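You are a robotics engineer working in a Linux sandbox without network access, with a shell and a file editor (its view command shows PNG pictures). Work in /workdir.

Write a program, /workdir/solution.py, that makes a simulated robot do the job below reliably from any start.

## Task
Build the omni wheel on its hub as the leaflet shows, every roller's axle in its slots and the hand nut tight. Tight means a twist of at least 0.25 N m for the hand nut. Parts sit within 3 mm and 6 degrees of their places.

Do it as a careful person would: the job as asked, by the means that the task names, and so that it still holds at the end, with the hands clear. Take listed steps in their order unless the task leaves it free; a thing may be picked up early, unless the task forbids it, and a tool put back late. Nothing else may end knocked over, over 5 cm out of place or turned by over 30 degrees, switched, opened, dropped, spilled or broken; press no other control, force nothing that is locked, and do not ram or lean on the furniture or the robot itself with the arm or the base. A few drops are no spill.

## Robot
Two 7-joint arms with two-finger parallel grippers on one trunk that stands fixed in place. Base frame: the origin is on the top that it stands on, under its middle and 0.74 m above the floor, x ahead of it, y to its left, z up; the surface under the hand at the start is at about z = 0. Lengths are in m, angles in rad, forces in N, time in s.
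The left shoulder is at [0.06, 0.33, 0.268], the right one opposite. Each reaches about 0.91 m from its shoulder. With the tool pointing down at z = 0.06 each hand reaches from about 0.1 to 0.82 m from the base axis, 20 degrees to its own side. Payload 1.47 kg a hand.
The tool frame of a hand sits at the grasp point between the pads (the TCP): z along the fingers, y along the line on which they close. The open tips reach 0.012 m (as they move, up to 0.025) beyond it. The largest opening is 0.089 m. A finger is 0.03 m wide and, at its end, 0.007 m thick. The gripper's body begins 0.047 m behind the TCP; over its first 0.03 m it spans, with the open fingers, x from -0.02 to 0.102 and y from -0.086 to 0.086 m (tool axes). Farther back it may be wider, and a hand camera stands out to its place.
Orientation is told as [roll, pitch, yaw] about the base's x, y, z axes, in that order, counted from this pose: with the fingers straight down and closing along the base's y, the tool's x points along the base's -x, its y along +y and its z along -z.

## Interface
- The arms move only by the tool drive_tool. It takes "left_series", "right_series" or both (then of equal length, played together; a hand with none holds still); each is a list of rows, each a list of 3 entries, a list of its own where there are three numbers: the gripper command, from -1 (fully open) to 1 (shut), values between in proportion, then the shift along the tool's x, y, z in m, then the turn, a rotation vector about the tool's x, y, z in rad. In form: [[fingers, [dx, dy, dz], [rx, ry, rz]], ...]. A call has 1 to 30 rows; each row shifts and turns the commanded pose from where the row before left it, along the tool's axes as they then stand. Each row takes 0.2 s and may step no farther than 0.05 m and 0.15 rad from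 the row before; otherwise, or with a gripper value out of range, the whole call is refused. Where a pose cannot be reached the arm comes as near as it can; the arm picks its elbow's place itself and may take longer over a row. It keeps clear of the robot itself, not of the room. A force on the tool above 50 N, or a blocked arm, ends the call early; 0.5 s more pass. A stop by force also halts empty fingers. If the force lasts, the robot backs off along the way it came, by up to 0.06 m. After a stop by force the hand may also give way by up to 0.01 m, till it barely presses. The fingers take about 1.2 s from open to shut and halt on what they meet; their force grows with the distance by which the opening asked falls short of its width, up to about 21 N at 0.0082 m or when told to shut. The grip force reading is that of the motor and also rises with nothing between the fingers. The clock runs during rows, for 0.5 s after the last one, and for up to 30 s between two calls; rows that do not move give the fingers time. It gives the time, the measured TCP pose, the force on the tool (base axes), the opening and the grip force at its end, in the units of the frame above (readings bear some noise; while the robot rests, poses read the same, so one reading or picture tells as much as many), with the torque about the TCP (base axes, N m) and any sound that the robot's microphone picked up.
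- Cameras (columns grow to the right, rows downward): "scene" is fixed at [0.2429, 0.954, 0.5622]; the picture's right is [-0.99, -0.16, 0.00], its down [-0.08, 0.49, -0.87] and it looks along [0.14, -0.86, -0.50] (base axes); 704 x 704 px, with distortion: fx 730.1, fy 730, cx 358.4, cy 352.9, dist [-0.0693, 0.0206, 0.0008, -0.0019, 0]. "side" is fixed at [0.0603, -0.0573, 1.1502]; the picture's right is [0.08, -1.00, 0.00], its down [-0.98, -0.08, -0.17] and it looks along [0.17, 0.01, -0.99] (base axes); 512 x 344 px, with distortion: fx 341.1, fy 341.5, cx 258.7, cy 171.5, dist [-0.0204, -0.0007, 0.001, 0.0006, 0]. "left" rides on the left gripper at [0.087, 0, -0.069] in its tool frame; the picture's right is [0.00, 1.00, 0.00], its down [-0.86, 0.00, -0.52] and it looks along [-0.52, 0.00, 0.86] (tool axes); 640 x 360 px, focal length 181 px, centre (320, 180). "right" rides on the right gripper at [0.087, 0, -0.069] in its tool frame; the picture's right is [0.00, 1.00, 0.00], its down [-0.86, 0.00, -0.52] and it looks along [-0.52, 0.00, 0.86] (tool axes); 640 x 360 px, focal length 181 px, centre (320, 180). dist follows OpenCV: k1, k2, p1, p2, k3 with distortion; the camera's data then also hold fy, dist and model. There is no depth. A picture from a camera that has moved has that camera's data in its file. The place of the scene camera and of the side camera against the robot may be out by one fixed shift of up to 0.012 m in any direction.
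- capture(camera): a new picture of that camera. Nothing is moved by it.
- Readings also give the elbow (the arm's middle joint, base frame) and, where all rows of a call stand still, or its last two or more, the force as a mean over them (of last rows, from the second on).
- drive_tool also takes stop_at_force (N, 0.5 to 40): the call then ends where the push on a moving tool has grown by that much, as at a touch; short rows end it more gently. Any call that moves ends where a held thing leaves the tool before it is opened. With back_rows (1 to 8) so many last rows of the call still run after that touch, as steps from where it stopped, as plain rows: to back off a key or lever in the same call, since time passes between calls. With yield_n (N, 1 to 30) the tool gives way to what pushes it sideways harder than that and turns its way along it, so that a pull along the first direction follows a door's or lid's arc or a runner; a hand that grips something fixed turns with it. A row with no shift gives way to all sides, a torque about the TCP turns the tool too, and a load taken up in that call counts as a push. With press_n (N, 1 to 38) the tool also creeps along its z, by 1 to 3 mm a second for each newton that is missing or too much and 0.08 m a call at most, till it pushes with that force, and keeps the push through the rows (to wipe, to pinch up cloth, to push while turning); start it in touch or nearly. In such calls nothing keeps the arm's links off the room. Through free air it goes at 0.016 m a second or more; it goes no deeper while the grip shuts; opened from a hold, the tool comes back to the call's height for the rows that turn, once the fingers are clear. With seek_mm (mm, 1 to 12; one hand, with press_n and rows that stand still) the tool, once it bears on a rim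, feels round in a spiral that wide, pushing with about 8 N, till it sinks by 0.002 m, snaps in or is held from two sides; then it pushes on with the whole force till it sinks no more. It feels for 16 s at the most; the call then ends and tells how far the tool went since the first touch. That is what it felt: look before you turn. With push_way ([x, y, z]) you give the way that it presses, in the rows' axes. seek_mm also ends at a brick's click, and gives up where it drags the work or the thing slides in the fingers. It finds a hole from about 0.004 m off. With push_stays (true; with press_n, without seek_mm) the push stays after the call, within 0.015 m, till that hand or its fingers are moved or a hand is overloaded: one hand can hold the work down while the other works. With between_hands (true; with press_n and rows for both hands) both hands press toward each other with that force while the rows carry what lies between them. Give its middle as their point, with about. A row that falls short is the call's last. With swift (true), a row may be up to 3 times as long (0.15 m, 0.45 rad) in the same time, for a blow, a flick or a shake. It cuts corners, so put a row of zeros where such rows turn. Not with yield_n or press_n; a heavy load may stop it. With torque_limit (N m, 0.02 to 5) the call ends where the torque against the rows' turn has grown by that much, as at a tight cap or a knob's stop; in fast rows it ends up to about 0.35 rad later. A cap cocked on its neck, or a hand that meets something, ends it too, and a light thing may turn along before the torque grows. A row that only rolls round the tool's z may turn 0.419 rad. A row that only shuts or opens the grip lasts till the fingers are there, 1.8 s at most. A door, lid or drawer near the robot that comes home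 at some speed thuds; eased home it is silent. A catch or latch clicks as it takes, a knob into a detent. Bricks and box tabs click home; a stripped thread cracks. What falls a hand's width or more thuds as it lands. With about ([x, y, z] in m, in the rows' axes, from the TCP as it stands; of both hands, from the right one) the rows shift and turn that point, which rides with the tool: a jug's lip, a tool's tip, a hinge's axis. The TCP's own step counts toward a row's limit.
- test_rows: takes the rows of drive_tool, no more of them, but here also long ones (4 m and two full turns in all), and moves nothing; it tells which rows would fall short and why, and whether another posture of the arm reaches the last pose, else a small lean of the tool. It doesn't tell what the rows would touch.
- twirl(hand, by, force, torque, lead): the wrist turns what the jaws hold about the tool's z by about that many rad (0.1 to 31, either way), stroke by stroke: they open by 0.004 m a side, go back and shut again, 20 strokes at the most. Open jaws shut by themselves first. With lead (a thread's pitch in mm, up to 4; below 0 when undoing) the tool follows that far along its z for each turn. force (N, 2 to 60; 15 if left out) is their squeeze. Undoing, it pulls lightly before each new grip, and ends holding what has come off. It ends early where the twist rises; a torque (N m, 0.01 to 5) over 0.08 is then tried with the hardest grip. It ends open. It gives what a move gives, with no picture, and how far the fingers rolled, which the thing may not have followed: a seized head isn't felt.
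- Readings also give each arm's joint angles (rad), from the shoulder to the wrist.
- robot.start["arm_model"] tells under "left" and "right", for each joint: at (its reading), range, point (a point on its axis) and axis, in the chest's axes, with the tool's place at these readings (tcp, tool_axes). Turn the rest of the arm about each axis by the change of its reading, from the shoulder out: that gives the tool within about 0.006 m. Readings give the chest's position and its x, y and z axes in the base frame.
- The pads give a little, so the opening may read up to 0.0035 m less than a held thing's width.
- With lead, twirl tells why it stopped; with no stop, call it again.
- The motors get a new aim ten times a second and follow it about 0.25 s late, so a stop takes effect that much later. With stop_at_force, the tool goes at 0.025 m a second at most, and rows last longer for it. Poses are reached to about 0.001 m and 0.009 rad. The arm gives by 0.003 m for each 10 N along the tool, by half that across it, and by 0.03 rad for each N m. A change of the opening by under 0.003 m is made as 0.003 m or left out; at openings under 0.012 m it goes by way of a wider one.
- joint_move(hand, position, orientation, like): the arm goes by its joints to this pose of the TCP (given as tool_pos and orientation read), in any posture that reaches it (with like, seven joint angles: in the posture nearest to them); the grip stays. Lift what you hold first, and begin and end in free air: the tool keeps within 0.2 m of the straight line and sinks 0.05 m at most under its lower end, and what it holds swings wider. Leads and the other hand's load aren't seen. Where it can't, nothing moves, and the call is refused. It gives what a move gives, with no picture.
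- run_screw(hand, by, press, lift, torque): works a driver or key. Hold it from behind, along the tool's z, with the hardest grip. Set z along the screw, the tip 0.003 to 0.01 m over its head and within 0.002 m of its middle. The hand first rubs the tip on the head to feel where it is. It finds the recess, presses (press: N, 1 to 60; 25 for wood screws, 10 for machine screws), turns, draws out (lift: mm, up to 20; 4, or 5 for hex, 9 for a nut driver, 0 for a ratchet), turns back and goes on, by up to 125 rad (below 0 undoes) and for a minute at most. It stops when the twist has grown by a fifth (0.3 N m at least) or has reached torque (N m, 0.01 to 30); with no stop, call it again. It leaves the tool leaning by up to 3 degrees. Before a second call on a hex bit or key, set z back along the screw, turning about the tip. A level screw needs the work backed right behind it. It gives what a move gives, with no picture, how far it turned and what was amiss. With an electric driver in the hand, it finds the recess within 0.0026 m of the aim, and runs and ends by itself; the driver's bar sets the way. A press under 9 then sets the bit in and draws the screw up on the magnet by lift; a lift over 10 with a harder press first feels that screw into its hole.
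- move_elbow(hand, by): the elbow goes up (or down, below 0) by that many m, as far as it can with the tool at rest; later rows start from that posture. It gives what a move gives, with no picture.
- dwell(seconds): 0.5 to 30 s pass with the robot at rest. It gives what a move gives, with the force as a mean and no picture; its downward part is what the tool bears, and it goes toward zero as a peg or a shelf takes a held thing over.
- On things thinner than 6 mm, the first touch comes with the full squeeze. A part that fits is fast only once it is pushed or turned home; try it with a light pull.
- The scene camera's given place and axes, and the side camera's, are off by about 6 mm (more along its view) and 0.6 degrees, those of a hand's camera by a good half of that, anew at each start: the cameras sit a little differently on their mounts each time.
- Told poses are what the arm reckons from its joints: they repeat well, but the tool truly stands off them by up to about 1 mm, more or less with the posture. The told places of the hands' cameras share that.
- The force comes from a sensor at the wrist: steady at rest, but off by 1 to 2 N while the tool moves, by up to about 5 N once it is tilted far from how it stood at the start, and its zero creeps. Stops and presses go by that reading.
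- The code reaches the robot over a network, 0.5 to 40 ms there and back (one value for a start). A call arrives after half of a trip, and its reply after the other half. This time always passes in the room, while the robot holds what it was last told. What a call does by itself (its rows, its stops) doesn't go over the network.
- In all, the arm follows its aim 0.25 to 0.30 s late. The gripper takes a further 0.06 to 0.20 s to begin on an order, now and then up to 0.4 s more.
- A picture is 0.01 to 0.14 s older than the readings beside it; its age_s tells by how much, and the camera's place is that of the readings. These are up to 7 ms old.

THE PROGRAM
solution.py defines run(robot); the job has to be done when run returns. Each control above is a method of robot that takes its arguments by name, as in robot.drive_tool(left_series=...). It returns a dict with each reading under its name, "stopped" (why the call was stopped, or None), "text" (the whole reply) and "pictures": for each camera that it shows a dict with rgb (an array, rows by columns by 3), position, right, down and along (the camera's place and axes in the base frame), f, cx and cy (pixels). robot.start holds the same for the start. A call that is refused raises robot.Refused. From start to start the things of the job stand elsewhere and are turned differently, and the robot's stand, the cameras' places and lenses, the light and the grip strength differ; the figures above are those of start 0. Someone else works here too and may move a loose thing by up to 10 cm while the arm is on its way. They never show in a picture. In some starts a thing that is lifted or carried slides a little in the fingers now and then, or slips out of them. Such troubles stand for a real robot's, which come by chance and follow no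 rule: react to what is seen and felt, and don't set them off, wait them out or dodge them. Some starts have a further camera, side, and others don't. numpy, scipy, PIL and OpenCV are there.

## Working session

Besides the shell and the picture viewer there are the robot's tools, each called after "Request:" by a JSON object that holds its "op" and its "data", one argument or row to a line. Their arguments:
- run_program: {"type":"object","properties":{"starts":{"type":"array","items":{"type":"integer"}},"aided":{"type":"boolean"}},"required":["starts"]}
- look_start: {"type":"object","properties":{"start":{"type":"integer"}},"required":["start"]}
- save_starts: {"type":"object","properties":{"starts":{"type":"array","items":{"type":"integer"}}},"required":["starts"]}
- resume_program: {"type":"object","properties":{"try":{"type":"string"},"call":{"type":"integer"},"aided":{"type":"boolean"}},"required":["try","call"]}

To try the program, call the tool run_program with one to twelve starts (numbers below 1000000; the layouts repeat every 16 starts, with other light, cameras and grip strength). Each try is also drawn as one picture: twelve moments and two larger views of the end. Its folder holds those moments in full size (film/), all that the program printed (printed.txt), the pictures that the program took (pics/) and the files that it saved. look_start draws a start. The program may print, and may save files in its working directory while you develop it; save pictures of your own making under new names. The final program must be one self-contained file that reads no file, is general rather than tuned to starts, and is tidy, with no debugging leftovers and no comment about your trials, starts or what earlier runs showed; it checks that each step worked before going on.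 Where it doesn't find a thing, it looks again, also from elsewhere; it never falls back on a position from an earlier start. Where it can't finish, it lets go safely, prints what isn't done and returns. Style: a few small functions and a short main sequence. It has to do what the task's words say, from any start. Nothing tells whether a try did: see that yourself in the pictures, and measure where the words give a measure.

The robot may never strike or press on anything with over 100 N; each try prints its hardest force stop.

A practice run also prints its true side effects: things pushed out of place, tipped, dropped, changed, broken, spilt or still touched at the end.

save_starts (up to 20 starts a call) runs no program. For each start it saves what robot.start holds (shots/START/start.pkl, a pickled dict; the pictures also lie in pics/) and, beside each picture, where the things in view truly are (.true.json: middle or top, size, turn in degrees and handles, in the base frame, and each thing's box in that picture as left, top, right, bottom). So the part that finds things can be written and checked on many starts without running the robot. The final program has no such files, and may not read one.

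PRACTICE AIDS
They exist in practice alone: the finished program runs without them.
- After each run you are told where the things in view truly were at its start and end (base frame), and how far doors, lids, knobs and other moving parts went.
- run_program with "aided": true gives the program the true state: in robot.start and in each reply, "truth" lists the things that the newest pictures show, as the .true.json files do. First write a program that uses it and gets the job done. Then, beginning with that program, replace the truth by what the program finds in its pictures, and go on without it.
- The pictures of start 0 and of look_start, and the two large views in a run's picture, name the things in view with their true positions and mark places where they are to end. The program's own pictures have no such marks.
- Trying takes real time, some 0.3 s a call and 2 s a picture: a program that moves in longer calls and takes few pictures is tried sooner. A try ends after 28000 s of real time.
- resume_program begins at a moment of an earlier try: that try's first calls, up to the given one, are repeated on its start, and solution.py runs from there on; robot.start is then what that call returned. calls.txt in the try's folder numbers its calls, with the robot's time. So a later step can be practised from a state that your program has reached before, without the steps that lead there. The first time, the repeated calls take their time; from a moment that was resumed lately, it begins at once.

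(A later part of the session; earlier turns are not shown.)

Request:
{"op": "run_program", "data": {
  "starts": [11,16,17,18,19,20,21,22,23,24,25,26],
  "aided": true
}}

```text
start 11: the program ran to its end; ended at 777 s after 533 calls; force stops 0; side effects: none; picture: runs/026_start11/film.png
truly, at the start (base frame, m): lower spider middle [0.17, 0.048, 0.005], turned -116.0 degrees; double spider middle [0.454, 0.126, 0.013], turned 67.0 degrees; top spider middle [0.504, 0.328, 0.008], turned 103.0 degrees; wheel roller middle [0.163, -0.03, 0.014], turned -101.0 degrees; wheel roller middle [0.172, -0.234, 0.014], turned -90.0 degrees; wheel roller middle [0.383, -0.126, 0.015], turned -64.0 degrees; wheel roller middle [0.227, -0.475, 0.014], turned 9.0 degrees; wheel roller middle [0.154, -0.09, 0.014], turned 120.0 degrees; wheel roller middle [0.431, -0.457, 0.014], turned -85.0 degrees; wheel roller middle [0.471, -0.167, 0.014], turned -12.0 degrees; wheel roller middle [0.413, -0.013, 0.014], turned 161.0 degrees; thick washer middle [0.511, -0.038, 0.005], turned -127.0 degrees; hand nut middle [0.498, -0.31, 0.009], turned -103.0 degrees; wheel leaflet middle [0.687, -0.108, 0.133], turned -85.0 degrees; wheel hub middle [0.295, -0.05, 0.062], turned -90.0 degrees
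truly, at the end (base frame, m): lower spider middle [0.295, -0.05, 0.04], turned -178.0 degrees; double spider middle [0.295, -0.05, 0.058], turned 1.0 degrees; top spider middle [0.295, -0.05, 0.078], turned 1.0 degrees; wheel roller middle [0.329, -0.083, 0.068], turned 136.0 degrees; wheel roller middle [0.262, -0.084, 0.068], turned -134.0 degrees; wheel roller middle [0.342, -0.049, 0.042], turned 2.0 degrees; wheel roller middle [0.261, -0.017, 0.068], turned 136.0 degrees; wheel roller middle [0.296, -0.097, 0.042], turned 91.0 degrees; wheel roller middle [0.328, -0.016, 0.068], turned 46.0 degrees; wheel roller middle [0.249, -0.051, 0.042], turned -179.0 degrees; wheel roller middle [0.294, -0.003, 0.042], turned -88.0 degrees; thick washer middle [0.295, -0.05, 0.09], turned 15.0 degrees; hand nut middle [0.295, -0.05, 0.104], turned -74.0 degrees
lower spider: DROP 0 off 1 z 132 -> [(1, 41)]
The wheel is built.

start 16: the program ran to its end; ended at 1354 s after 1226 calls; force stops 0; side effects: none; picture: runs/026_start16/film.png
truly, at the start (base frame, m): lower spider middle [0.248, 0.155, 0.005], turned -129.0 degrees; double spider middle [0.493, 0.187, 0.013], turned -102.0 degrees; top spider middle [0.447, 0.426, 0.008], turned 20.0 degrees; wheel roller middle [0.368, -0.372, 0.014], turned 8.0 degrees; wheel roller middle [0.56, -0.302, 0.014], turned -79.0 degrees; wheel roller middle [0.156, -0.087, 0.014], turned -47.0 degrees; wheel roller middle [0.22, 0.012, 0.014], turned -13.0 degrees; wheel roller middle [0.267, -0.105, 0.014], turned 104.0 degrees; wheel roller middle [0.495, -0.132, 0.014], turned 104.0 degrees; wheel roller middle [0.129, -0.211, 0.014], turned -94.0 degrees; wheel roller middle [0.484, -0.056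, 0.014], turned -101.0 degrees; thick washer middle [0.442, 0.036, 0.005], turned 97.0 degrees; hand nut middle [0.573, -0.225, 0.009], turned 71.0 degrees; wheel hub middle [0.295, 0.0, 0.062], turned -90.0 degrees; wheel leaflet middle [0.687, 0.069, 0.133], turned -91.0 degrees
truly, at the end (base frame, m): lower spider middle [0.295, 0.0, 0.041], turned 90.0 degrees; double spider middle [0.295, 0.0, 0.058], turned -91.0 degrees; top spider middle [0.295, 0.0, 0.079], turned -90.0 degrees; wheel roller middle [0.261, -0.033, 0.068], turned 45.0 degrees; wheel roller middle [0.294, -0.046, 0.042], turned -90.0 degrees; wheel roller middle [0.328, 0.033, 0.068], turned 45.0 degrees; wheel roller middle [0.342, 0.0, 0.042], turned 179.0 degrees; wheel roller middle [0.295, 0.047, 0.042], turned -90.0 degrees; wheel roller middle [0.248, 0.001, 0.042], turned -1.0 degrees; wheel roller middle [0.328, -0.033, 0.068], turned 134.0 degrees; wheel roller middle [0.262, 0.034, 0.068], turned -45.0 degrees; thick washer middle [0.295, 0.0, 0.091], turned 47.0 degrees; hand nut middle [0.573, -0.225, 0.009], turned 71.0 degrees; tennis ball middle [0.27, 0.31, 0.037], turned 88.0 degrees; small green dish middle [0.27, 0.31, 0.01], turned -92.0 degrees
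lower spider: the fingers missed it
double spider: DROP 5 off 0 z 160 -> [(0, 58)]
washer: DROP 11 off 1 z 160 -> [(0, 91)]
washer: it is not where it was
washer: there is no way to take it
washer: there is no way to take it
washer: there is no way to take it
washer: there is no way to take it
washer: it is not where it was
washer: it is not where it was
washer: it is not where it was
washer: there is no way to take it
Not finished: the washer could not be fitted. Left to fit: washer, hand nut

start 17: the program ran to its end; ended at 1507 s after 1321 calls; force stops 0; side effects: none; picture: runs/026_start17/film.png
truly, at the start (base frame, m): lower spider middle [0.137, -0.046, 0.005], turned 56.0 degrees; double spider middle [0.435, -0.002, 0.013], turned -55.0 degrees; top spider middle [0.398, 0.209, 0.008], turned -32.0 degrees; wheel roller middle [0.211, -0.264, 0.014], turned 49.0 degrees; wheel roller middle [0.19, -0.346, 0.014], turned 21.0 degrees; wheel roller middle [0.322, -0.614, 0.014], turned -32.0 degrees; wheel roller middle [0.476, -0.454, 0.014], turned -1.0 degrees; wheel roller middle [0.379, -0.258, 0.016], turned -163.0 degrees; wheel roller middle [0.532, -0.381, 0.014], turned 7.0 degrees; wheel roller middle [0.209, -0.18, 0.014], turned 168.0 degrees; wheel roller middle [0.305, -0.33, 0.018], turned -118.0 degrees; thick washer middle [0.541, -0.256, 0.005], turned -179.0 degrees; hand nut middle [0.449, -0.208, 0.009], turned 116.0 degrees; wheel leaflet middle [0.7, -0.11, 0.133], turned -91.0 degrees; wheel hub middle [0.295, -0.15, 0.062], turned -90.0 degrees; tennis ball middle [0.178, 0.149, 0.037], turned 63.0 degrees
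truly, at the end (base frame, m): lower spider middle [0.295, -0.15, 0.041], turned 1.0 degrees; double spider middle [0.295, -0.15, 0.058], turned 0.0 degrees; top spider middle [0.295, -0.15, 0.079], turned -90.0 degrees; wheel roller middle [0.328, -0.117, 0.068], turned 45.0 degrees; wheel roller middle [0.328, -0.183, 0.068], turned -45.0 degrees; wheel roller middle [0.295, -0.103, 0.042], turned 91.0 degrees; wheel roller middle [0.262, -0.184, 0.068], turned -135.0 degrees; wheel roller middle [0.262, -0.117, 0.068], turned 135.0 degrees; wheel roller middle [0.296, -0.197, 0.042], turned -89.0 degrees; wheel roller middle [0.342, -0.149, 0.042], turned 1.0 degrees; wheel roller middle [0.248, -0.151, 0.042], turned 0.0 degrees; thick washer middle [0.34, -0.153, 0.083], turned -109.0 degrees; hand nut middle [0.449, -0.208, 0.009], turned 116.0 degrees
lower spider: stopped in row 8 (left hand): the held thing left the tool; the commanded pose is now the measured one
roller: DROP 2 off 54 z 176 -> [(130, 18)]
roller: DROP 3 off 0 z 180 -> [(152, 15), (111, 15)]
roller: DROP 9 off 78 z 183 -> [(247, 15)]
washer: DROP 11 off 44 z 159 -> [(44, 83)]
washer: there is no way to take it
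washer: it is not where it was
washer: there is no way to take it
washer: there is no way to take it
washer: there is no way to take it
washer: there is no way to take it
washer: there is no way to take it
washer: there is no way to take it
washer: it is not where it was
Not finished: the washer could not be fitted. Left to fit: washer, hand nut

start 18: the program ran to its end; ended at 2166 s after 1737 calls; force stops 1, the hardest at 51 N; side effects: none; picture: runs/026_start18/film.png
truly, at the start (base frame, m): lower spider middle [0.128, 0.158, 0.005], turned 141.0 degrees; double spider middle [0.413, 0.159, 0.013], turned -99.0 degrees; top spider middle [0.439, 0.414, 0.008], turned -99.0 degrees; wheel roller middle [0.195, -0.11, 0.014], turned 55.0 degrees; wheel roller middle [0.114, -0.229, 0.014], turned 125.0 degrees; wheel roller middle [0.543, -0.255, 0.014], turned -99.0 degrees; wheel roller middle [0.4, -0.283, 0.018], turned 171.0 degrees; wheel roller middle [0.239, -0.037, 0.014], turned 120.0 degrees; wheel roller middle [0.246, -0.379, 0.014], turned -122.0 degrees; wheel roller middle [0.561, -0.052, 0.014], turned -157.0 degrees; wheel roller middle [0.352, -0.02, 0.014], turned -82.0 degrees; thick washer middle [0.42, 0.034, 0.005], turned 166.0 degrees; hand nut middle [0.551, 0.199, 0.009], turned -36.0 degrees; wheel hub middle [0.295, 0.05, 0.062], turned -90.0 degrees; tennis ball middle [0.289, 0.368, 0.037], turned 112.0 degrees; small green dish middle [0.289, 0.368, 0.01], turned -68.0 degrees
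truly, at the end (base frame, m): lower spider middle [0.295, 0.05, 0.04], turned 1.0 degrees; double spider middle [0.295, 0.05, 0.058], turned -89.0 degrees; top spider middle [0.295, 0.05, 0.078], turned -179.0 degrees; wheel roller middle [0.295, 0.003, 0.042], turned -89.0 degrees; wheel roller middle [0.327, 0.084, 0.068], turned 46.0 degrees; wheel roller middle [0.261, 0.083, 0.068], turned 136.0 degrees; wheel roller middle [0.328, 0.018, 0.068], turned -44.0 degrees; wheel roller middle [0.248, 0.049, 0.042], turned 1.0 degrees; wheel roller middle [0.262, 0.016, 0.068], turned 46.0 degrees; wheel roller middle [0.294, 0.097, 0.042], turned -89.0 degrees; wheel roller middle [0.341, 0.051, 0.042], turned -179.0 degrees; thick washer middle [0.295, 0.05, 0.09], turned -132.0 degrees; hand nut middle [0.295, 0.05, 0.104], turned -76.0 degrees; tennis ball middle [0.289, 0.368, 0.037], turned 112.0 degrees; small green dish middle [0.289, 0.368, 0.01], turned -68.0 degrees
double spider: DROP 5 off 28 z 160 -> [(105, 36)]
double spider: it was not found
double spider: it was not found
double spider: it was not found
double spider: it was not found
double spider: it was not found
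double spider: it was not found
double spider: it was not found
roller: DROP 8 off 20 z 204 -> [(84, 23)]
roller: it was not found
roller: it was not found
roller: it was not found
roller: stopped in row 2 (right hand): the force on the tool passed its limit at 51 N (the readings are from after the stop); the commanded pose is no
washer: DROP 11 off 62 z 160 -> [(137, 5)]
The wheel is built.

start 19: the program ran to its end; ended at 1413 s after 1295 calls; force stops 0; side effects: none; picture: runs/026_start19/film.png
truly, at the start (base frame, m): lower spider middle [0.284, 0.453, 0.005], turned -78.0 degrees; double spider middle [0.436, 0.357, 0.013], turned -7.0 degrees; top spider middle [0.481, 0.563, 0.008], turned -4.0 degrees; wheel roller middle [0.237, -0.15, 0.014], turned 64.0 degrees; wheel roller middle [0.132, 0.077, 0.014], turned 34.0 degrees; wheel roller middle [0.144, 0.212, 0.014], turned -137.0 degrees; wheel roller middle [0.541, 0.076, 0.014], turned -36.0 degrees; wheel roller middle [0.165, 0.324, 0.014], turned 6.0 degrees; wheel roller middle [0.432, 0.239, 0.014], turned 34.0 degrees; wheel roller middle [0.311, 0.151, 0.014], turned 109.0 degrees; wheel roller middle [0.545, -0.027, 0.014], turned -5.0 degrees; thick washer middle [0.523, 0.237, 0.005], turned 83.0 degrees; hand nut middle [0.216, 0.129, 0.009], turned 108.0 degrees; wheel hub middle [0.295, 0.25, 0.062], turned -90.0 degrees; tennis ball middle [0.13, 0.523, 0.037], turned 126.0 degrees; small green dish middle [0.13, 0.523, 0.01], turned -54.0 degrees
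truly, at the end (base frame, m): lower spider middle [0.295, 0.25, 0.041], turned -91.0 degrees; double spider middle [0.295, 0.25, 0.058], turned -90.0 degrees; top spider middle [0.295, 0.25, 0.079], turned 0.0 degrees; wheel roller middle [0.248, 0.25, 0.042], turned 0.0 degrees; wheel roller middle [0.328, 0.217, 0.068], turned 135.0 degrees; wheel roller middle [0.262, 0.283, 0.068], turned -45.0 degrees; wheel roller middle [0.328, 0.283, 0.068], turned -135.0 degrees; wheel roller middle [0.261, 0.216, 0.068], turned -135.0 degrees; wheel roller middle [0.295, 0.203, 0.042], turned -91.0 degrees; wheel roller middle [0.342, 0.25, 0.042], turned -178.0 degrees; wheel roller middle [0.295, 0.297, 0.042], turned 90.0 degrees; thick washer middle [0.295, 0.25, 0.091], turned 74.0 degrees; hand nut middle [0.216, 0.129, 0.009], turned 108.0 degrees; wheel hub middle [0.295, 0.25, 0.062], turned -90.0 degrees
lower spider: DROP 0 off 0 z 132 -> [(1, 41)]
roller: stopped in row 14 (left hand): the held thing left the tool; the commanded pose is now the measured one
roller: stopped in row 11 (left hand): the held thing left the tool; the commanded pose is now the measured one
washer: DROP 11 off 0 z 160 -> [(1, 91)]
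washer: there is no way to take it
washer: there is no way to take it
washer: it is not where it was
washer: there is no way to take it
washer: there is no way to take it
washer: there is no way to take it
washer: the fingers met something
swing refused (695.8 387.5 330.0 y147) [ 0.64  0.09  0.33  5.66 -0.01  0.42  0.  ]
washer: left hand out of reach, approached as far as the arm can
washer: the fingers missed it
Not finished: the washer could not be fitted. Left to fit: washer, hand nut

start 20: the program ran to its end; ended at 2109 s after 1897 calls; force stops 0; side effects: none; picture: runs/026_start20/film.png
truly, at the start (base frame, m): lower spider middle [0.182, 0.184, 0.005], turned -142.0 degrees; double spider middle [0.382, 0.226, 0.013], turned -20.0 degrees; top spider middle [0.371, 0.491, 0.008], turned -145.0 degrees; wheel roller middle [0.061, 0.094, 0.014], turned 31.0 degrees; wheel roller middle [0.357, -0.272, 0.022], turned 116.0 degrees; wheel roller middle [0.369, -0.059, 0.016], turned -3.0 degrees; wheel roller middle [0.197, -0.274, 0.014], turned 63.0 degrees; wheel roller middle [0.496, -0.294, 0.014], turned 51.0 degrees; wheel roller middle [0.321, -0.045, 0.014], turned -129.0 degrees; wheel roller middle [0.071, -0.076, 0.014], turned 73.0 degrees; wheel roller middle [0.368, 0.073, 0.014], turned -161.0 degrees; thick washer middle [0.116, 0.017, 0.005], turned 91.0 degrees; hand nut middle [0.453, 0.01, 0.009], turned 26.0 degrees; wheel hub middle [0.245, 0.05, 0.062], turned -90.0 degrees; wheel leaflet middle [0.63, 0.062, 0.133], turned -89.0 degrees; tennis ball middle [0.188, 0.378, 0.037], turned 66.0 degrees
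truly, at the end (base frame, m): lower spider middle [0.245, 0.05, 0.041], turned 90.0 degrees; double spider middle [0.245, 0.05, 0.058], turned 0.0 degrees; top spider middle [0.245, 0.05, 0.079], turned 90.0 degrees; wheel roller middle [0.246, 0.097, 0.042], turned 90.0 degrees; wheel roller middle [0.213, 0.084, 0.068], turned 135.0 degrees; wheel roller middle [0.278, 0.017, 0.068], turned -45.0 degrees; wheel roller middle [0.279, 0.083, 0.068], turned 45.0 degrees; wheel roller middle [0.199, 0.051, 0.042], turned 180.0 degrees; wheel roller middle [0.245, 0.003, 0.042], turned -116.0 degrees; wheel roller middle [0.212, 0.017, 0.068], turned 45.0 degrees; wheel roller middle [0.292, 0.05, 0.042], turned 180.0 degrees; thick washer middle [0.172, 0.036, 0.005], turned 29.0 degrees; hand nut middle [0.453, 0.01, 0.009], turned 26.0 degrees; tennis ball middle [0.188, 0.378, 0.037], turned 66.0 degrees; small green dish middle [0.188, 0.378, 0.01], turned -114.0 degrees
lower spider: there is no way to take it
lower spider: it is not where it was
roller: DROP 4 off 98 z 166 -> [(118, 15), (198, 15)]
double spider: DROP 5 off 74 z 160 -> [(96, 40)]
roller: DROP 6 off 63 z 191 -> [(260, 15)]
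roller: DROP 7 off 1 z 206 -> [(106, 15)]
roller: DROP 9 off 1 z 206 -> [(35, 94)]
top spider: DROP 10 off 0 z 139 -> [(1, 79)]
washer: DROP 11 off 75 z 160 -> [(84, 5)]
washer: the fingers missed it
washer: the fingers missed it
washer: the fingers missed it
washer: it is not where it was
washer: it is not where it was
washer: there is no way to take it
washer: there is no way to take it
washer: there is no way to take it
washer: there is no way to take it
Not finished: the washer could not be fitted. Left to fit: washer, hand nut

start 21: the program ran to its end; ended at 1789 s after 1619 calls; force stops 0; side effects: none; picture: runs/026_start21/film.png
truly, at the start (base frame, m): lower spider middle [0.213, 0.176, 0.005], turned 145.0 degrees; double spider middle [0.445, 0.164, 0.013], turned -175.0 degrees; top spider middle [0.433, 0.332, 0.008], turned 144.0 degrees; wheel roller middle [0.396, 0.051, 0.014], turned 173.0 degrees; wheel roller middle [0.461, -0.177, 0.015], turned -90.0 degrees; wheel roller middle [0.28, -0.377, 0.014], turned -166.0 degrees; wheel roller middle [0.177, -0.268, 0.014], turned -172.0 degrees; wheel roller middle [0.466, 0.048, 0.014], turned -139.0 degrees; wheel roller middle [0.464, -0.365, 0.014], turned -60.0 degrees; wheel roller middle [0.198, -0.06, 0.014], turned -136.0 degrees; wheel roller middle [0.363, -0.183, 0.018], turned 174.0 degrees; thick washer middle [0.502, -0.258, 0.005], turned 121.0 degrees; hand nut middle [0.505, -0.065, 0.009], turned -23.0 degrees; wheel hub middle [0.295, 0.05, 0.062], turned -90.0 degrees; wheel leaflet middle [0.678, 0.065, 0.133], turned -91.0 degrees; tennis ball middle [0.255, 0.336, 0.037], turned 93.0 degrees
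truly, at the end (base frame, m): lower spider middle [0.295, 0.05, 0.041], turned -91.0 degrees; double spider middle [0.295, 0.05, 0.058], turned -91.0 degrees; top spider middle [0.295, 0.05, 0.079], turned 89.0 degrees; wheel roller middle [0.341, 0.05, 0.042], turned 0.0 degrees; wheel roller middle [0.294, 0.003, 0.042], turned 89.0 degrees; wheel roller middle [0.328, 0.016, 0.068], turned 134.0 degrees; wheel roller middle [0.261, 0.017, 0.068], turned -136.0 degrees; wheel roller middle [0.248, 0.05, 0.042], turned -1.0 degrees; wheel roller middle [0.328, 0.082, 0.068], turned -136.0 degrees; wheel roller middle [0.295, 0.096, 0.042], turned -91.0 degrees; wheel roller middle [0.262, 0.083, 0.068], turned 134.0 degrees; thick washer middle [0.295, 0.05, 0.091], turned -146.0 degrees; hand nut middle [0.505, -0.065, 0.009], turned -23.0 degrees; tennis ball middle [0.255, 0.336, 0.037], turned 93.0 degrees; small green dish middle [0.255, 0.336, 0.01], turned -87.0 degrees
lower spider: DROP 0 off 99 z 160 -> [(101, 9)]
roller: DROP 4 off 0 z 180 -> [(354, 15)]
double spider: DROP 5 off 30 z 161 -> [(107, 40)]
double spider: it was not found
roller: stopped in row 13 (right hand): the held thing left the tool; the commanded pose is now the measured one
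roller: stopped in row 1 (right hand): the held thing left the tool; the commanded pose is now the measured one
roller: DROP 8 off 41 z 193 -> [(177, 15)]
top spider: DROP 10 off 0 z 138 -> [(1, 79)]
washer: DROP 11 off 0 z 134 -> [(1, 91)]
washer: there is no way to take it
washer: there is no way to take it
washer: there is no way to take it
washer: there is no way to take it
washer: there is no way to take it
washer: it is not where it was
washer: it is not where it was
washer: there is no way to take it
washer: there is no way to take it
Not finished: the washer could not be fitted. Left to fit: washer, hand nut

start 22: the program ran to its end; ended at 890 s after 647 calls; force stops 0; side effects: none; picture: runs/026_start22/film.png
truly, at the start (base frame, m): lower spider middle [0.059, 0.147, 0.005], turned 43.0 degrees; double spider middle [0.411, 0.276, 0.013], turned -165.0 degrees; top spider middle [0.372, 0.508, 0.008], turned 164.0 degrees; wheel roller middle [0.175, -0.034, 0.014], turned -6.0 degrees; wheel roller middle [0.467, 0.133, 0.014], turned -153.0 degrees; wheel roller middle [0.303, -0.134, 0.018], turned 77.0 degrees; wheel roller middle [0.263, -0.267, 0.015], turned -32.0 degrees; wheel roller middle [0.447, -0.121, 0.014], turned 71.0 degrees; wheel roller middle [0.357, 0.039, 0.014], turned 137.0 degrees; wheel roller middle [0.487, -0.014, 0.014], turned -37.0 degrees; wheel roller middle [0.152, 0.031, 0.014], turned -96.0 degrees; thick washer middle [0.357, 0.162, 0.005], turned -7.0 degrees; hand nut middle [0.254, 0.019, 0.009], turned -61.0 degrees; wheel leaflet middle [0.648, 0.142, 0.133], turned -86.0 degrees; wheel hub middle [0.245, 0.1, 0.062], turned -90.0 degrees
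truly, at the end (base frame, m): lower spider middle [0.245, 0.1, 0.04], turned -88.0 degrees; double spider middle [0.245, 0.1, 0.058], turned -178.0 degrees; top spider middle [0.245, 0.1, 0.078], turned 1.0 degrees; wheel roller middle [0.292, 0.102, 0.042], turned 2.0 degrees; wheel roller middle [0.243, 0.147, 0.042], turned -88.0 degrees; wheel roller middle [0.279, 0.068, 0.068], turned -44.0 degrees; wheel roller middle [0.213, 0.065, 0.068], turned -133.0 degrees; wheel roller middle [0.277, 0.134, 0.068], turned 47.0 degrees; wheel roller middle [0.246, 0.053, 0.042], turned 91.0 degrees; wheel roller middle [0.198, 0.098, 0.042], turned -178.0 degrees; wheel roller middle [0.211, 0.132, 0.068], turned -43.0 degrees; thick washer middle [0.245, 0.1, 0.09], turned -11.0 degrees; hand nut middle [0.245, 0.1, 0.104], turned -136.0 degrees; tennis ball middle [0.128, 0.444, 0.037], turned 82.0 degrees; small green dish middle [0.128, 0.444, 0.01], turned -98.0 degrees
roller: DROP 2 off 1 z 180 -> [(175, 15)]
hand nut: DROP 12 off 56 z 160 -> [(101, 9)]
The wheel is built.

start 23: the program ran to its end; ended at 1206 s after 1008 calls; force stops 0; side effects: none; picture: runs/026_start23/film.png
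truly, at the start (base frame, m): lower spider middle [0.222, 0.222, 0.005], turned 69.0 degrees; double spider middle [0.383, 0.219, 0.013], turned -84.0 degrees; top spider middle [0.523, 0.445, 0.008], turned 70.0 degrees; wheel roller middle [0.405, -0.306, 0.017], turned -166.0 degrees; wheel roller middle [0.151, 0.002, 0.014], turned -45.0 degrees; wheel roller middle [0.179, -0.244, 0.014], turned 129.0 degrees; wheel roller middle [0.537, -0.118, 0.014], turned -94.0 degrees; wheel roller middle [0.426, 0.052, 0.014], turned -25.0 degrees; wheel roller middle [0.145, -0.154, 0.014], turned 172.0 degrees; wheel roller middle [0.562, -0.302, 0.014], turned 48.0 degrees; wheel roller middle [0.418, -0.371, 0.014], turned -76.0 degrees; thick washer middle [0.559, -0.219, 0.005], turned 6.0 degrees; hand nut middle [0.499, 0.027, 0.009], turned 86.0 degrees; wheel hub middle [0.295, 0.05, 0.062], turned -90.0 degrees; wheel leaflet middle [0.69, 0.088, 0.133], turned -91.0 degrees
truly, at the end (base frame, m): lower spider middle [0.295, 0.05, 0.04], turned 0.0 degrees; double spider middle [0.295, 0.05, 0.058], turned 90.0 degrees; top spider middle [0.295, 0.05, 0.078], turned 1.0 degrees; wheel roller middle [0.328, 0.017, 0.068], turned -45.0 degrees; wheel roller middle [0.341, 0.05, 0.042], turned 0.0 degrees; wheel roller middle [0.327, 0.083, 0.068], turned 45.0 degrees; wheel roller middle [0.294, 0.097, 0.042], turned 90.0 degrees; wheel roller middle [0.261, 0.084, 0.068], turned -45.0 degrees; wheel roller middle [0.261, 0.017, 0.068], turned -174.0 degrees; wheel roller middle [0.248, 0.05, 0.042], turned -180.0 degrees; wheel roller middle [0.295, 0.003, 0.042], turned -90.0 degrees; thick washer middle [0.295, 0.05, 0.09], turned 103.0 degrees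; hand nut middle [0.295, 0.05, 0.104], turned 104.0 degrees; tennis ball middle [0.231, 0.388, 0.037], turned 97.0 degrees; small green dish middle [0.231, 0.388, 0.01], turned -83.0 degrees
lower spider: DROP 0 off 14 z 160 -> [(77, 10)]
roller: stopped in row 10 (left hand): the held thing left the tool; the commanded pose is now the measured one
double spider: DROP 5 off 38 z 161 -> [(104, 36)]
roller: stopped in row 10 (right hand): the held thing left the tool; the commanded pose is now the measured one
roller: DROP 8 off 0 z 206 -> [(200, 15)]
hand nut: DROP 12 off 14 z 160 -> [(218, 9)]
The wheel is built.

start 24: the program ran to its end; ended at 837 s after 711 calls; force stops 0; side effects: none; picture: runs/026_start24/film.png
truly, at the start (base frame, m): lower spider middle [0.409, 0.147, 0.005], turned -10.0 degrees; double spider middle [0.432, 0.307, 0.013], turned -84.0 degrees; top spider middle [0.438, 0.47, 0.008], turned 5.0 degrees; wheel roller middle [0.287, 0.265, 0.014], turned 53.0 degrees; wheel roller middle [0.242, -0.352, 0.014], turned -156.0 degrees; wheel roller middle [0.344, -0.32, 0.014], turned -144.0 degrees; wheel roller middle [0.375, 0.029, 0.014], turned 127.0 degrees; wheel roller middle [0.402, 0.098, 0.015], turned 98.0 degrees; wheel roller middle [0.186, -0.041, 0.014], turned -99.0 degrees; wheel roller middle [0.452, -0.22, 0.014], turned 91.0 degrees; wheel roller middle [0.229, -0.265, 0.014], turned -133.0 degrees; thick washer middle [0.098, -0.053, 0.005], turned -28.0 degrees; hand nut middle [0.465, -0.156, 0.009], turned -75.0 degrees; wheel hub middle [0.245, 0.1, 0.062], turned -90.0 degrees; wheel leaflet middle [0.638, 0.047, 0.133], turned -85.0 degrees; tennis ball middle [0.219, 0.381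, 0.037], turned 61.0 degrees
truly, at the end (base frame, m): lower spider middle [0.245, 0.1, 0.041], turned -87.0 degrees; double spider middle [0.432, 0.307, 0.013], turned -84.0 degrees; top spider middle [0.438, 0.47, 0.008], turned 5.0 degrees; wheel roller middle [0.287, 0.265, 0.014], turned 53.0 degrees; wheel roller middle [0.242, -0.352, 0.014], turned -156.0 degrees; wheel roller middle [0.344, -0.32, 0.014], turned -144.0 degrees; wheel roller middle [0.242, 0.147, 0.042], turned -87.0 degrees; wheel roller middle [0.199, 0.097, 0.031], turned 12.0 degrees; wheel roller middle [0.292, 0.103, 0.042], turned 3.0 degrees; wheel roller middle [0.461, 0.0, 0.014], turned 88.0 degrees; wheel roller middle [0.229, -0.265, 0.014], turned -133.0 degrees; thick washer middle [0.098, -0.053, 0.005], turned -28.0 degrees; hand nut middle [0.465, -0.156, 0.009], turned -75.0 degrees; tennis ball middle [0.219, 0.381, 0.037], turned 61.0 degrees; small green dish middle [0.219, 0.381, 0.01], turned -119.0 degrees
roller: it does not enter its window
roller: there is no way to take it
swing refused (21.2 113.9 190.0 y80) [ 0.45  1.66  0.19  3.43 -0.08 -0.85  0.  ]
roller: it is not where it was
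roller: there is no way to take it
roller: there is no way to take it
roller: there is no way to take it
roller: there is no way to take it
roller: there is no way to take it
roller: there is no way to take it
roller: there is no way to take it
Not finished: the roller could not be fitted. Left to fit: roller, roller, double spider, roller, roller, roller, roller, top spider, washer, hand nut

start 25: the program ran to its end; ended at 1241 s after 1119 calls; force stops 0; side effects: none; picture: runs/026_start25/film.png
truly, at the start (base frame, m): lower spider middle [0.24, 0.16, 0.005], turned 3.0 degrees; double spider middle [0.417, 0.243, 0.013], turned -59.0 degrees; top spider middle [0.416, 0.475, 0.008], turned -160.0 degrees; wheel roller middle [0.142, -0.253, 0.014], turned -147.0 degrees; wheel roller middle [0.479, 0.107, 0.014], turned 98.0 degrees; wheel roller middle [0.555, -0.241, 0.014], turned 102.0 degrees; wheel roller middle [0.545, -0.151, 0.014], turned -132.0 degrees; wheel roller middle [0.433, 0.022, 0.014], turned 55.0 degrees; wheel roller middle [0.143, -0.052, 0.014], turned -41.0 degrees; wheel roller middle [0.254, -0.048, 0.014], turned -135.0 degrees; wheel roller middle [0.544, 0.034, 0.014], turned 92.0 degrees; thick washer middle [0.19, 0.046, 0.005], turned 132.0 degrees; hand nut middle [0.306, -0.38, 0.009], turned -47.0 degrees; wheel hub middle [0.295, 0.05, 0.062], turned -90.0 degrees; wheel leaflet middle [0.698, 0.023, 0.133], turned -89.0 degrees
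truly, at the end (base frame, m): lower spider middle [0.295, 0.05, 0.041], turned 0.0 degrees; double spider middle [0.295, 0.05, 0.058], turned -90.0 degrees; top spider middle [0.295, 0.05, 0.079], turned 90.0 degrees; wheel roller middle [0.262, 0.083, 0.068], turned 135.0 degrees; wheel roller middle [0.295, 0.097, 0.042], turned -91.0 degrees; wheel roller middle [0.328, 0.016, 0.068], turned 135.0 degrees; wheel roller middle [0.328, 0.082, 0.068], turned -135.0 degrees; wheel roller middle [0.295, 0.003, 0.042], turned -90.0 degrees; wheel roller middle [0.262, 0.016, 0.068], turned -135.0 degrees; wheel roller middle [0.342, 0.049, 0.042], turned 180.0 degrees; wheel roller middle [0.248, 0.05, 0.042], turned -1.0 degrees; thick washer middle [0.295, 0.05, 0.091], turned -84.0 degrees; hand nut middle [0.375, -0.005, 0.009], turned -40.0 degrees; tennis ball middle [0.253, 0.349, 0.037], turned 60.0 degrees; small green dish middle [0.253, 0.349, 0.01], turned -120.0 degrees
roller: DROP 9 off 96 z 192 -> [(285, 14)]
top spider: DROP 10 off 0 z 160 -> [(1, 79)]
hand nut: DROP 12 off 96 z 160 -> [(98, 9)]
hand nut: there is no way to take it
hand nut: there is no way to take it
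hand nut: there is no way to take it
hand nut: there is no way to take it
hand nut: there is no way to take it
hand nut: there is no way to take it
hand nut: there is no way to take it
hand nut: there is no way to take it
hand nut: there is no way to take it
Not finished: the hand nut could not be fitted. Left to fit: hand nut

start 26: the program ran to its end; ended at 938 s after 692 calls; force stops 0; side effects: none; picture: runs/026_start26/film.png
truly, at the start (base frame, m): lower spider middle [0.192, 0.171, 0.005], turned -100.0 degrees; double spider middle [0.443, 0.123, 0.013], turned -103.0 degrees; top spider middle [0.412, 0.411, 0.008], turned 161.0 degrees; wheel roller middle [0.231, -0.056, 0.014], turned 99.0 degrees; wheel roller middle [0.17, 0.012, 0.014], turned -58.0 degrees; wheel roller middle [0.408, -0.4, 0.014], turned -82.0 degrees; wheel roller middle [0.314, -0.353, 0.014], turned -150.0 degrees; wheel roller middle [0.218, -0.128, 0.014], turned 77.0 degrees; wheel roller middle [0.444, 0.0, 0.014], turned -92.0 degrees; wheel roller middle [0.544, -0.181, 0.014], turned 153.0 degrees; wheel roller middle [0.145, -0.193, 0.014], turned 29.0 degrees; thick washer middle [0.314, 0.131, 0.005], turned -84.0 degrees; hand nut middle [0.52, -0.017, 0.009], turned 36.0 degrees; wheel hub middle [0.295, 0.05, 0.062], turned -90.0 degrees; wheel leaflet middle [0.696, 0.049, 0.133], turned -89.0 degrees
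truly, at the end (base frame, m): lower spider middle [0.295, 0.05, 0.04], turned -89.0 degrees; double spider middle [0.295, 0.05, 0.058], turned -89.0 degrees; top spider middle [0.295, 0.05, 0.078], turned 1.0 degrees; wheel roller middle [0.294, 0.097, 0.042], turned -89.0 degrees; wheel roller middle [0.248, 0.049, 0.042], turned -179.0 degrees; wheel roller middle [0.261, 0.083, 0.068], turned 137.0 degrees; wheel roller middle [0.329, 0.018, 0.068], turned 136.0 degrees; wheel roller middle [0.296, 0.003, 0.042], turned -89.0 degrees; wheel roller middle [0.342, 0.051, 0.042], turned 1.0 degrees; wheel roller middle [0.262, 0.016, 0.068], turned 46.0 degrees; wheel roller middle [0.327, 0.084, 0.068], turned 46.0 degrees; thick washer middle [0.295, 0.05, 0.09], turned -175.0 degrees; hand nut middle [0.295, 0.05, 0.104], turned -16.0 degrees; tennis ball middle [0.225, 0.404, 0.037], turned 58.0 degrees; small green dish middle [0.225, 0.404, 0.01], turned -122.0 degrees
lower spider: DROP 0 off 45 z 160 -> [(61, 22)]
roller: DROP 7 off 40 z 201 -> [(107, 15)]
top spider: DROP 10 off 1 z 139 -> [(1, 79)]
washer: DROP 11 off 90 z 160 -> [(83, 5)]
The wheel is built.
```

```bash
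cd /workdir && dev/lg 026_start24 1 75 170; ls runs/026_start24/ov | head -50 | tr '\n' ' '; cat dev/sheet.py
```

```text
calib left (244.9 101.2 0.0 y0) [-2.17 -1.09 -3.06 -5.4 -1.29 -0.64] 0.8603
calib right (245.2 100.5 -0.0 y-0) [0.42 0.13 3.41 2.08 1.79 1.75] 0.8628
PLAN lower spider left 2.4 (408.6 147.9 -0.0 y81) [0. 0. -0.02 0. 0. 0. ] 0.058 0.072 seat (244.9 101.2 36.2 y0) [0.39 -0.48 0.02 1.89 -0. 0. 0. ] [0.29 -0.89 0.06 0.89 0
again (408.9 148.3 -0.0 y81) [0.43 -0.21 -0. -0. 0. -0.17] 0.9931
again (408.7 147.9 -0.0 y81) [-0.46 0.09 -0. -0. 0. 1.02] 0.9088
grasp 0.058 0.058 (409.1 147.6 23.4 y-99) [0.36 -0.28 0.34]
in hand [1.17 0. 1.31] [-0.8 17.81 -0.36] 0.58 0.058
lowered -0.0005 [-0.57 -0.13 0. -0. -2. -1.7 ]
PLAN roller left 2.4 (186.1 -40.6 14.5 y-9) [0. 0. -0.02 0. 0. -1.57] 0.058 0.072 seat (292.0 101.3 42.2 y90) [0.39 -1.24 0.03 2.66 -0. -0. 0. ] [0.33 -0.78 0.06 3.92 0. 
again (186.8 -40.5 14.5 y-9) [0.65 0.27 0. -0. 0. -4.24] 1.0
again (186.7 -40.7 14.5 y-9) [-0.1 -0.27 -0. -0. 0. 4.89] 0.9998
grasp 0.058 0.058 (186.4 -40.5 30.7 y-99) [-0.29 0.21 0.64]
in hand [-0.04 -0. 0.15] [-24.17 2.15 -18.78] 0.95 0.058
spider [-0.12 0.29 -0. 0. 0. 5.28] 0.8506
lowered -0.4615 [0.22 -0.12 0.46 -1.99 -1.99 6.05]
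check 0.052 0.7941 [0.1, 0.0, 0.2] 157.4
check 0.044 1.1647 [-0.1, 0.2, 0.3] 160.1
PLAN roller left 2.4 (374.9 29.7 14.5 y38) [0. 0. -0.02 0. 0. -1.57] 0.058 0.072 seat (244.8 148.3 42.2 y-180) [0.44 -0.76 0.03 2.99 0. -0. 0. ] [0.26 -0.78 0.06 5.49 0. 
again (375.3 30.0 14.5 y37) [0.49 -0.04 -0. -0. 0. -21.34] 1.0
again (375.2 29.8 14.5 y37) [-0.14 -0.07 -0. 0. 0. -1.12] 0.7858
grasp 0.058 0.058 (374.9 29.6 30.1 y-53) [-0.3 -0.24 0.04]
in hand [0.41 -0. 0.78] [-14.89 -0.36 -27.46] 0.89 0.058
spider [-0.64 0.06 -0. 0. -0. 10.27] 0.7988
lowered -1.1615 [0.3 -0.28 1.16 -0. 1.02 3.89]
check 0.0516 0.7376 [0.1, 0.3, 0.1] 194.3
check 0.044 0.7647 [0.0, 0.3, 0.6] 196.9
PLAN roller left 2.5 (451.8 -219.8 14.2 y3) [0. 0. -0.02 0. 0. -1.57] 0.058 0.072 seat (197.8 101.1 42.2 y-90) [0.68 -0.95 0.03 2.57 -0. 0.05 0. ] [0.27 -1.03 0.06 1.03 0
again (452.2 -218.8 14.2 y1) [0.41 1.01 0.02 1.29 0.07 -28.27] 0.9787
again (452.2 -218.8 14.2 y2) [-0.03 -0.06 -0. -0.74 -0.04 16.18] 0.9167
grasp 0.058 0.058 (453.1 -218.3 29.9 y-88) [0.22 0.45 0.17]
in hand [1.01 0. 0.18] [25.49 -2.57 12.39] 0.96 0.058
spider [-0.21 0.53 -0. -0. 0. 10.14] 0.8887
lowered 19.9385 [-0.27 0.83 -19.94 -3.74 0.5 1.82]
lowered 19.6385 [-0.17 0.03 -19.64 4.26 1.51 1.82]
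in hand [0.99 0. 0.26] [33.53 -1.89 18.15] 0.89 0.058
spider [0.12 0.15 -0. 0. -0. 36.06] 0.867
lowered 16.0385 [0.2 -1.67 -16.04 -2.74 -1.49 -2.25]
lowered 15.2385 [0.2 1.13 -15.24 5.26 1.5 -2.25]
in hand [0.83 0. -0.21] [24.77 -2.45 8.42] 0.96 0.058
spider [0.2 0.06 -0. -0. 0. 52.24] 0.8823
lowered 14.9385 [0.57 -0.7 -14.94 -3.74 0.5 1.93]
lowered 15.2385 [-0.15 -0.34 -15.24 -3.74 0.5 1.93]
roller: it does not enter its window
roller: there is no way to take it
hunt roller 0.2953 (199.8 97.1 33.5 y119) [-0.36 0.66 0.66]
PLAN roller right 10.1 (199.8 97.1 33.5 y-61) [-0. -0.01 -0.01 -0.24 0.41 1.03] 0.051 0.058 spot (380.0 80.0 14.5 y0) [0.45 1.28 0.04 3.06 -0.08 -0.85 0. ] [0.52 0.89 0.0
swing refused (21.2 113.9 190.0 y80) [0.45 1.66 0.19 3.43 -0.08 -0.85 0. ]
again (179.5 104.2 49.9 y-60) [1.94 -7.07 26.12 39.93 106.66 -14.43] 0.344
roller: it is not where it was
hunt roller 0.1921 (199.8 97.4 33.0 y118) [-0.36 0.66 0.66]
roller: there is no way to take it
roller: there is no way to take it
hunt roller 0.2752 (200.1 96.9 32.7 y119) [-0.36 0.65 0.67]
roller: there is no way to take it
hunt roller 0.2884 (200.0 97.0 33.1 y-61) [-0.36 0.65 0.67]
roller: there is no way to take it
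roller: there is no way to take it
hunt roller 0.2935 (200.0 96.9 33.3 y119) [-0.36 0.65 0.67]
roller: there is no way to take it
hunt roller 0.3009 (200.1 96.9 33.5 y119) [-0.36 0.66 0.66]
roller: there is no way to take it
Not finished: the roller could not be fitted. Left to fit: roller, roller, double spider, roller, roller, roller, roller, top spider, washer, hand nut
001_again.jpg 001_again.pkl 002_again.jpg 002_again.pkl 003_held.jpg 003_held.pkl 004_again.jpg 004_again.pkl 005_again.jpg 005_again.pkl 006_held.jpg 006_held.pkl 007_spider.jpg 007_spider.pkl 008_check.jpg 008_check.pkl 009_again.jpg 009_again.pkl 010_again.jpg 010_again.pkl 011_held.jpg 011_held.pkl 012_spider.jpg 012_spider.pkl 013_check.jpg 013_check.pkl 014_again.jpg 014_again.pkl 015_again.jpg 015_again.pkl 016_held.jpg 016_held.pkl 017_spider.jpg 017_spider.pkl 018_held.jpg 018_held.pkl 019_spider.jpg 019_spider.pkl 020_held.jpg 020_held.pkl 021_spider.jpg 021_spider.pkl 022_hunt.jpg 022_hunt.pkl 023_lost.jpg 023_lost.pkl 024_hunt.jpg 024_hunt.pkl 025_hunt.jpg 025_hunt.pkl import sys, glob, cv2, numpy as np
exec(open('/workdir/dev/an.py').read())
d=sys.argv[1]; pat=sys.argv[2] if len(sys.argv)>2 else '*'; lo=int(sys.argv[3]) if len(sys.argv)>3 else 0; hi=int(sys.argv[4]) if len(sys.argv)>4 else 999
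fs=[f for f in sorted(glob.glob(f'/workdir/runs/{d}/ov/*_{pat}.jpg')) if lo<=int(f.split('/')[-1][:3])<=hi][:20]
n=3 if len(fs)<=6 else 4 if len(fs)<=12 else 5
im=tile([cv2.imread(f) for f in fs],n); s=min(1,1800/im.shape[1]); cv2.imwrite('/workdir/v/a.png',cv2.resize(im,None,fx=s,fy=s,interpolation=cv2.INTER_AREA))
```

```bash
cd /workdir && python dev/sheet.py 026_start24 '*' 12 23; cut -c1-170 runs/026_start24/calls.txt | sed -n '/^1[2-9][0-9]/p' | head -5; grep -n 'PLAN roller left 2.5' runs/026_start24/log.txt
```

```text
120 137.8 s capture
121 139.6 s drive_tool
122 139.6 s capture
123 140.6 s drive_tool
124 143.3 s drive_tool
60:PLAN roller left 2.5 (451.8 -219.8 14.2 y3) [ 0.    0.   -0.02  0.    0.   -1.57] 0.058 0.072 seat (197.8 101.1 42.2 y-90) [ 0.68 -0.95  0.03  2.57 -0.    0.05  0.  ] [ 0.27 -1.03  0.06  1.03  0.    0.   -0.  ] 199.4
```

View /workdir/v/a.png

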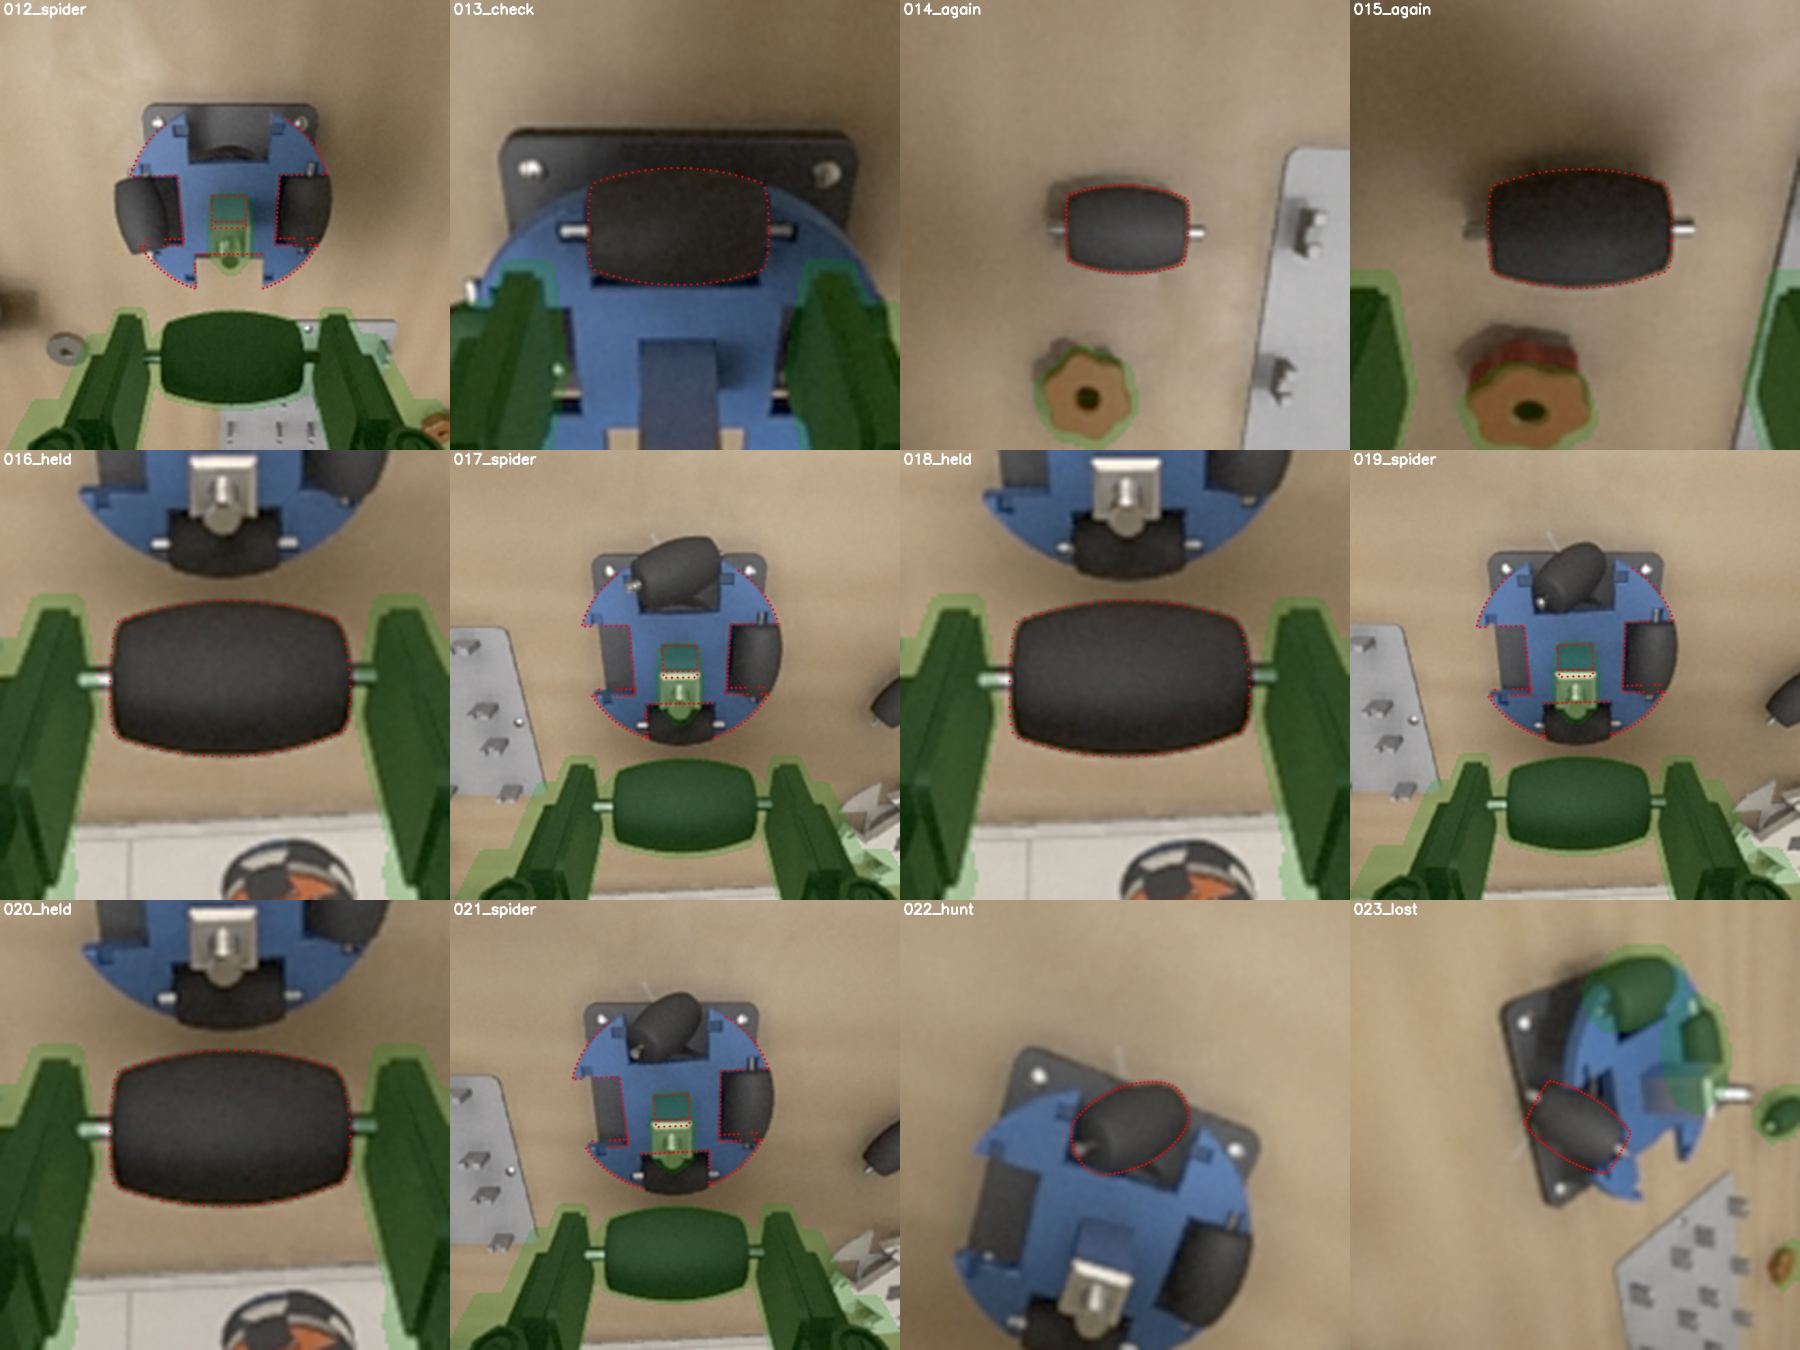

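```bash
cd /workdir && python dev/sheet.py 026_start24 '*' 1 7; grep '^find' runs/026_start24/log.txt | head -9 | cut -c1-420
```

```text
find leaflet [(0.63, '(542.0 42.0 0.0 y5)'), (0.52, '(534.0 142.0 0.0 y5)')]
find rack [(0.74, '(314.8 -134.1 -0.0 y-0)'), (0.23, '(315.1 -169.9 -1.4 y180)')]
find ball [(0.76, '(218.0 380.0 0.0 y0)')]
find lower spider [(0.74, '(408.6 147.9 -0.0 y81)'), (0.08, '(418.8 116.0 -0.0 y38)')]
find roller [(0.85, '(186.1 -40.6 14.5 y-9)'), (0.81, '(285.5 266.2 14.5 y143)'), (0.77, '(374.9 29.7 14.5 y38)'), (0.73, '(241.9 -351.3 15.1 y115)'), (0.73, '(451.8 -219.8 14.2 y3)'), (0.73, '(344.0 -319.0 14.5 y126)'), (0.71, '(229.4 -264.0 14.5 y136)'), (0.58, '(401.6 98.8 15.7 y7)')]
find double spider [(0.7, '(430.7 308.5 -0.0 y6)'), (0.08, '(414.8 337.8 -0.0 y51)')]
find top spider [(0.81, '(436.8 472.0 0.0 y5)'), (0.06, '(466.5 487.6 0.0 y51)')]
find washer [(0.79, '(97.8 -51.8 0.0 y-1)'), (0.15, '(82.1 385.3 -0.3 y-7)')]
find hand nut [(0.84, '(465.9 -154.5 -0.0 y-16)'), (0.08, '(445.7 424.7 -0.0 y24)')]
```

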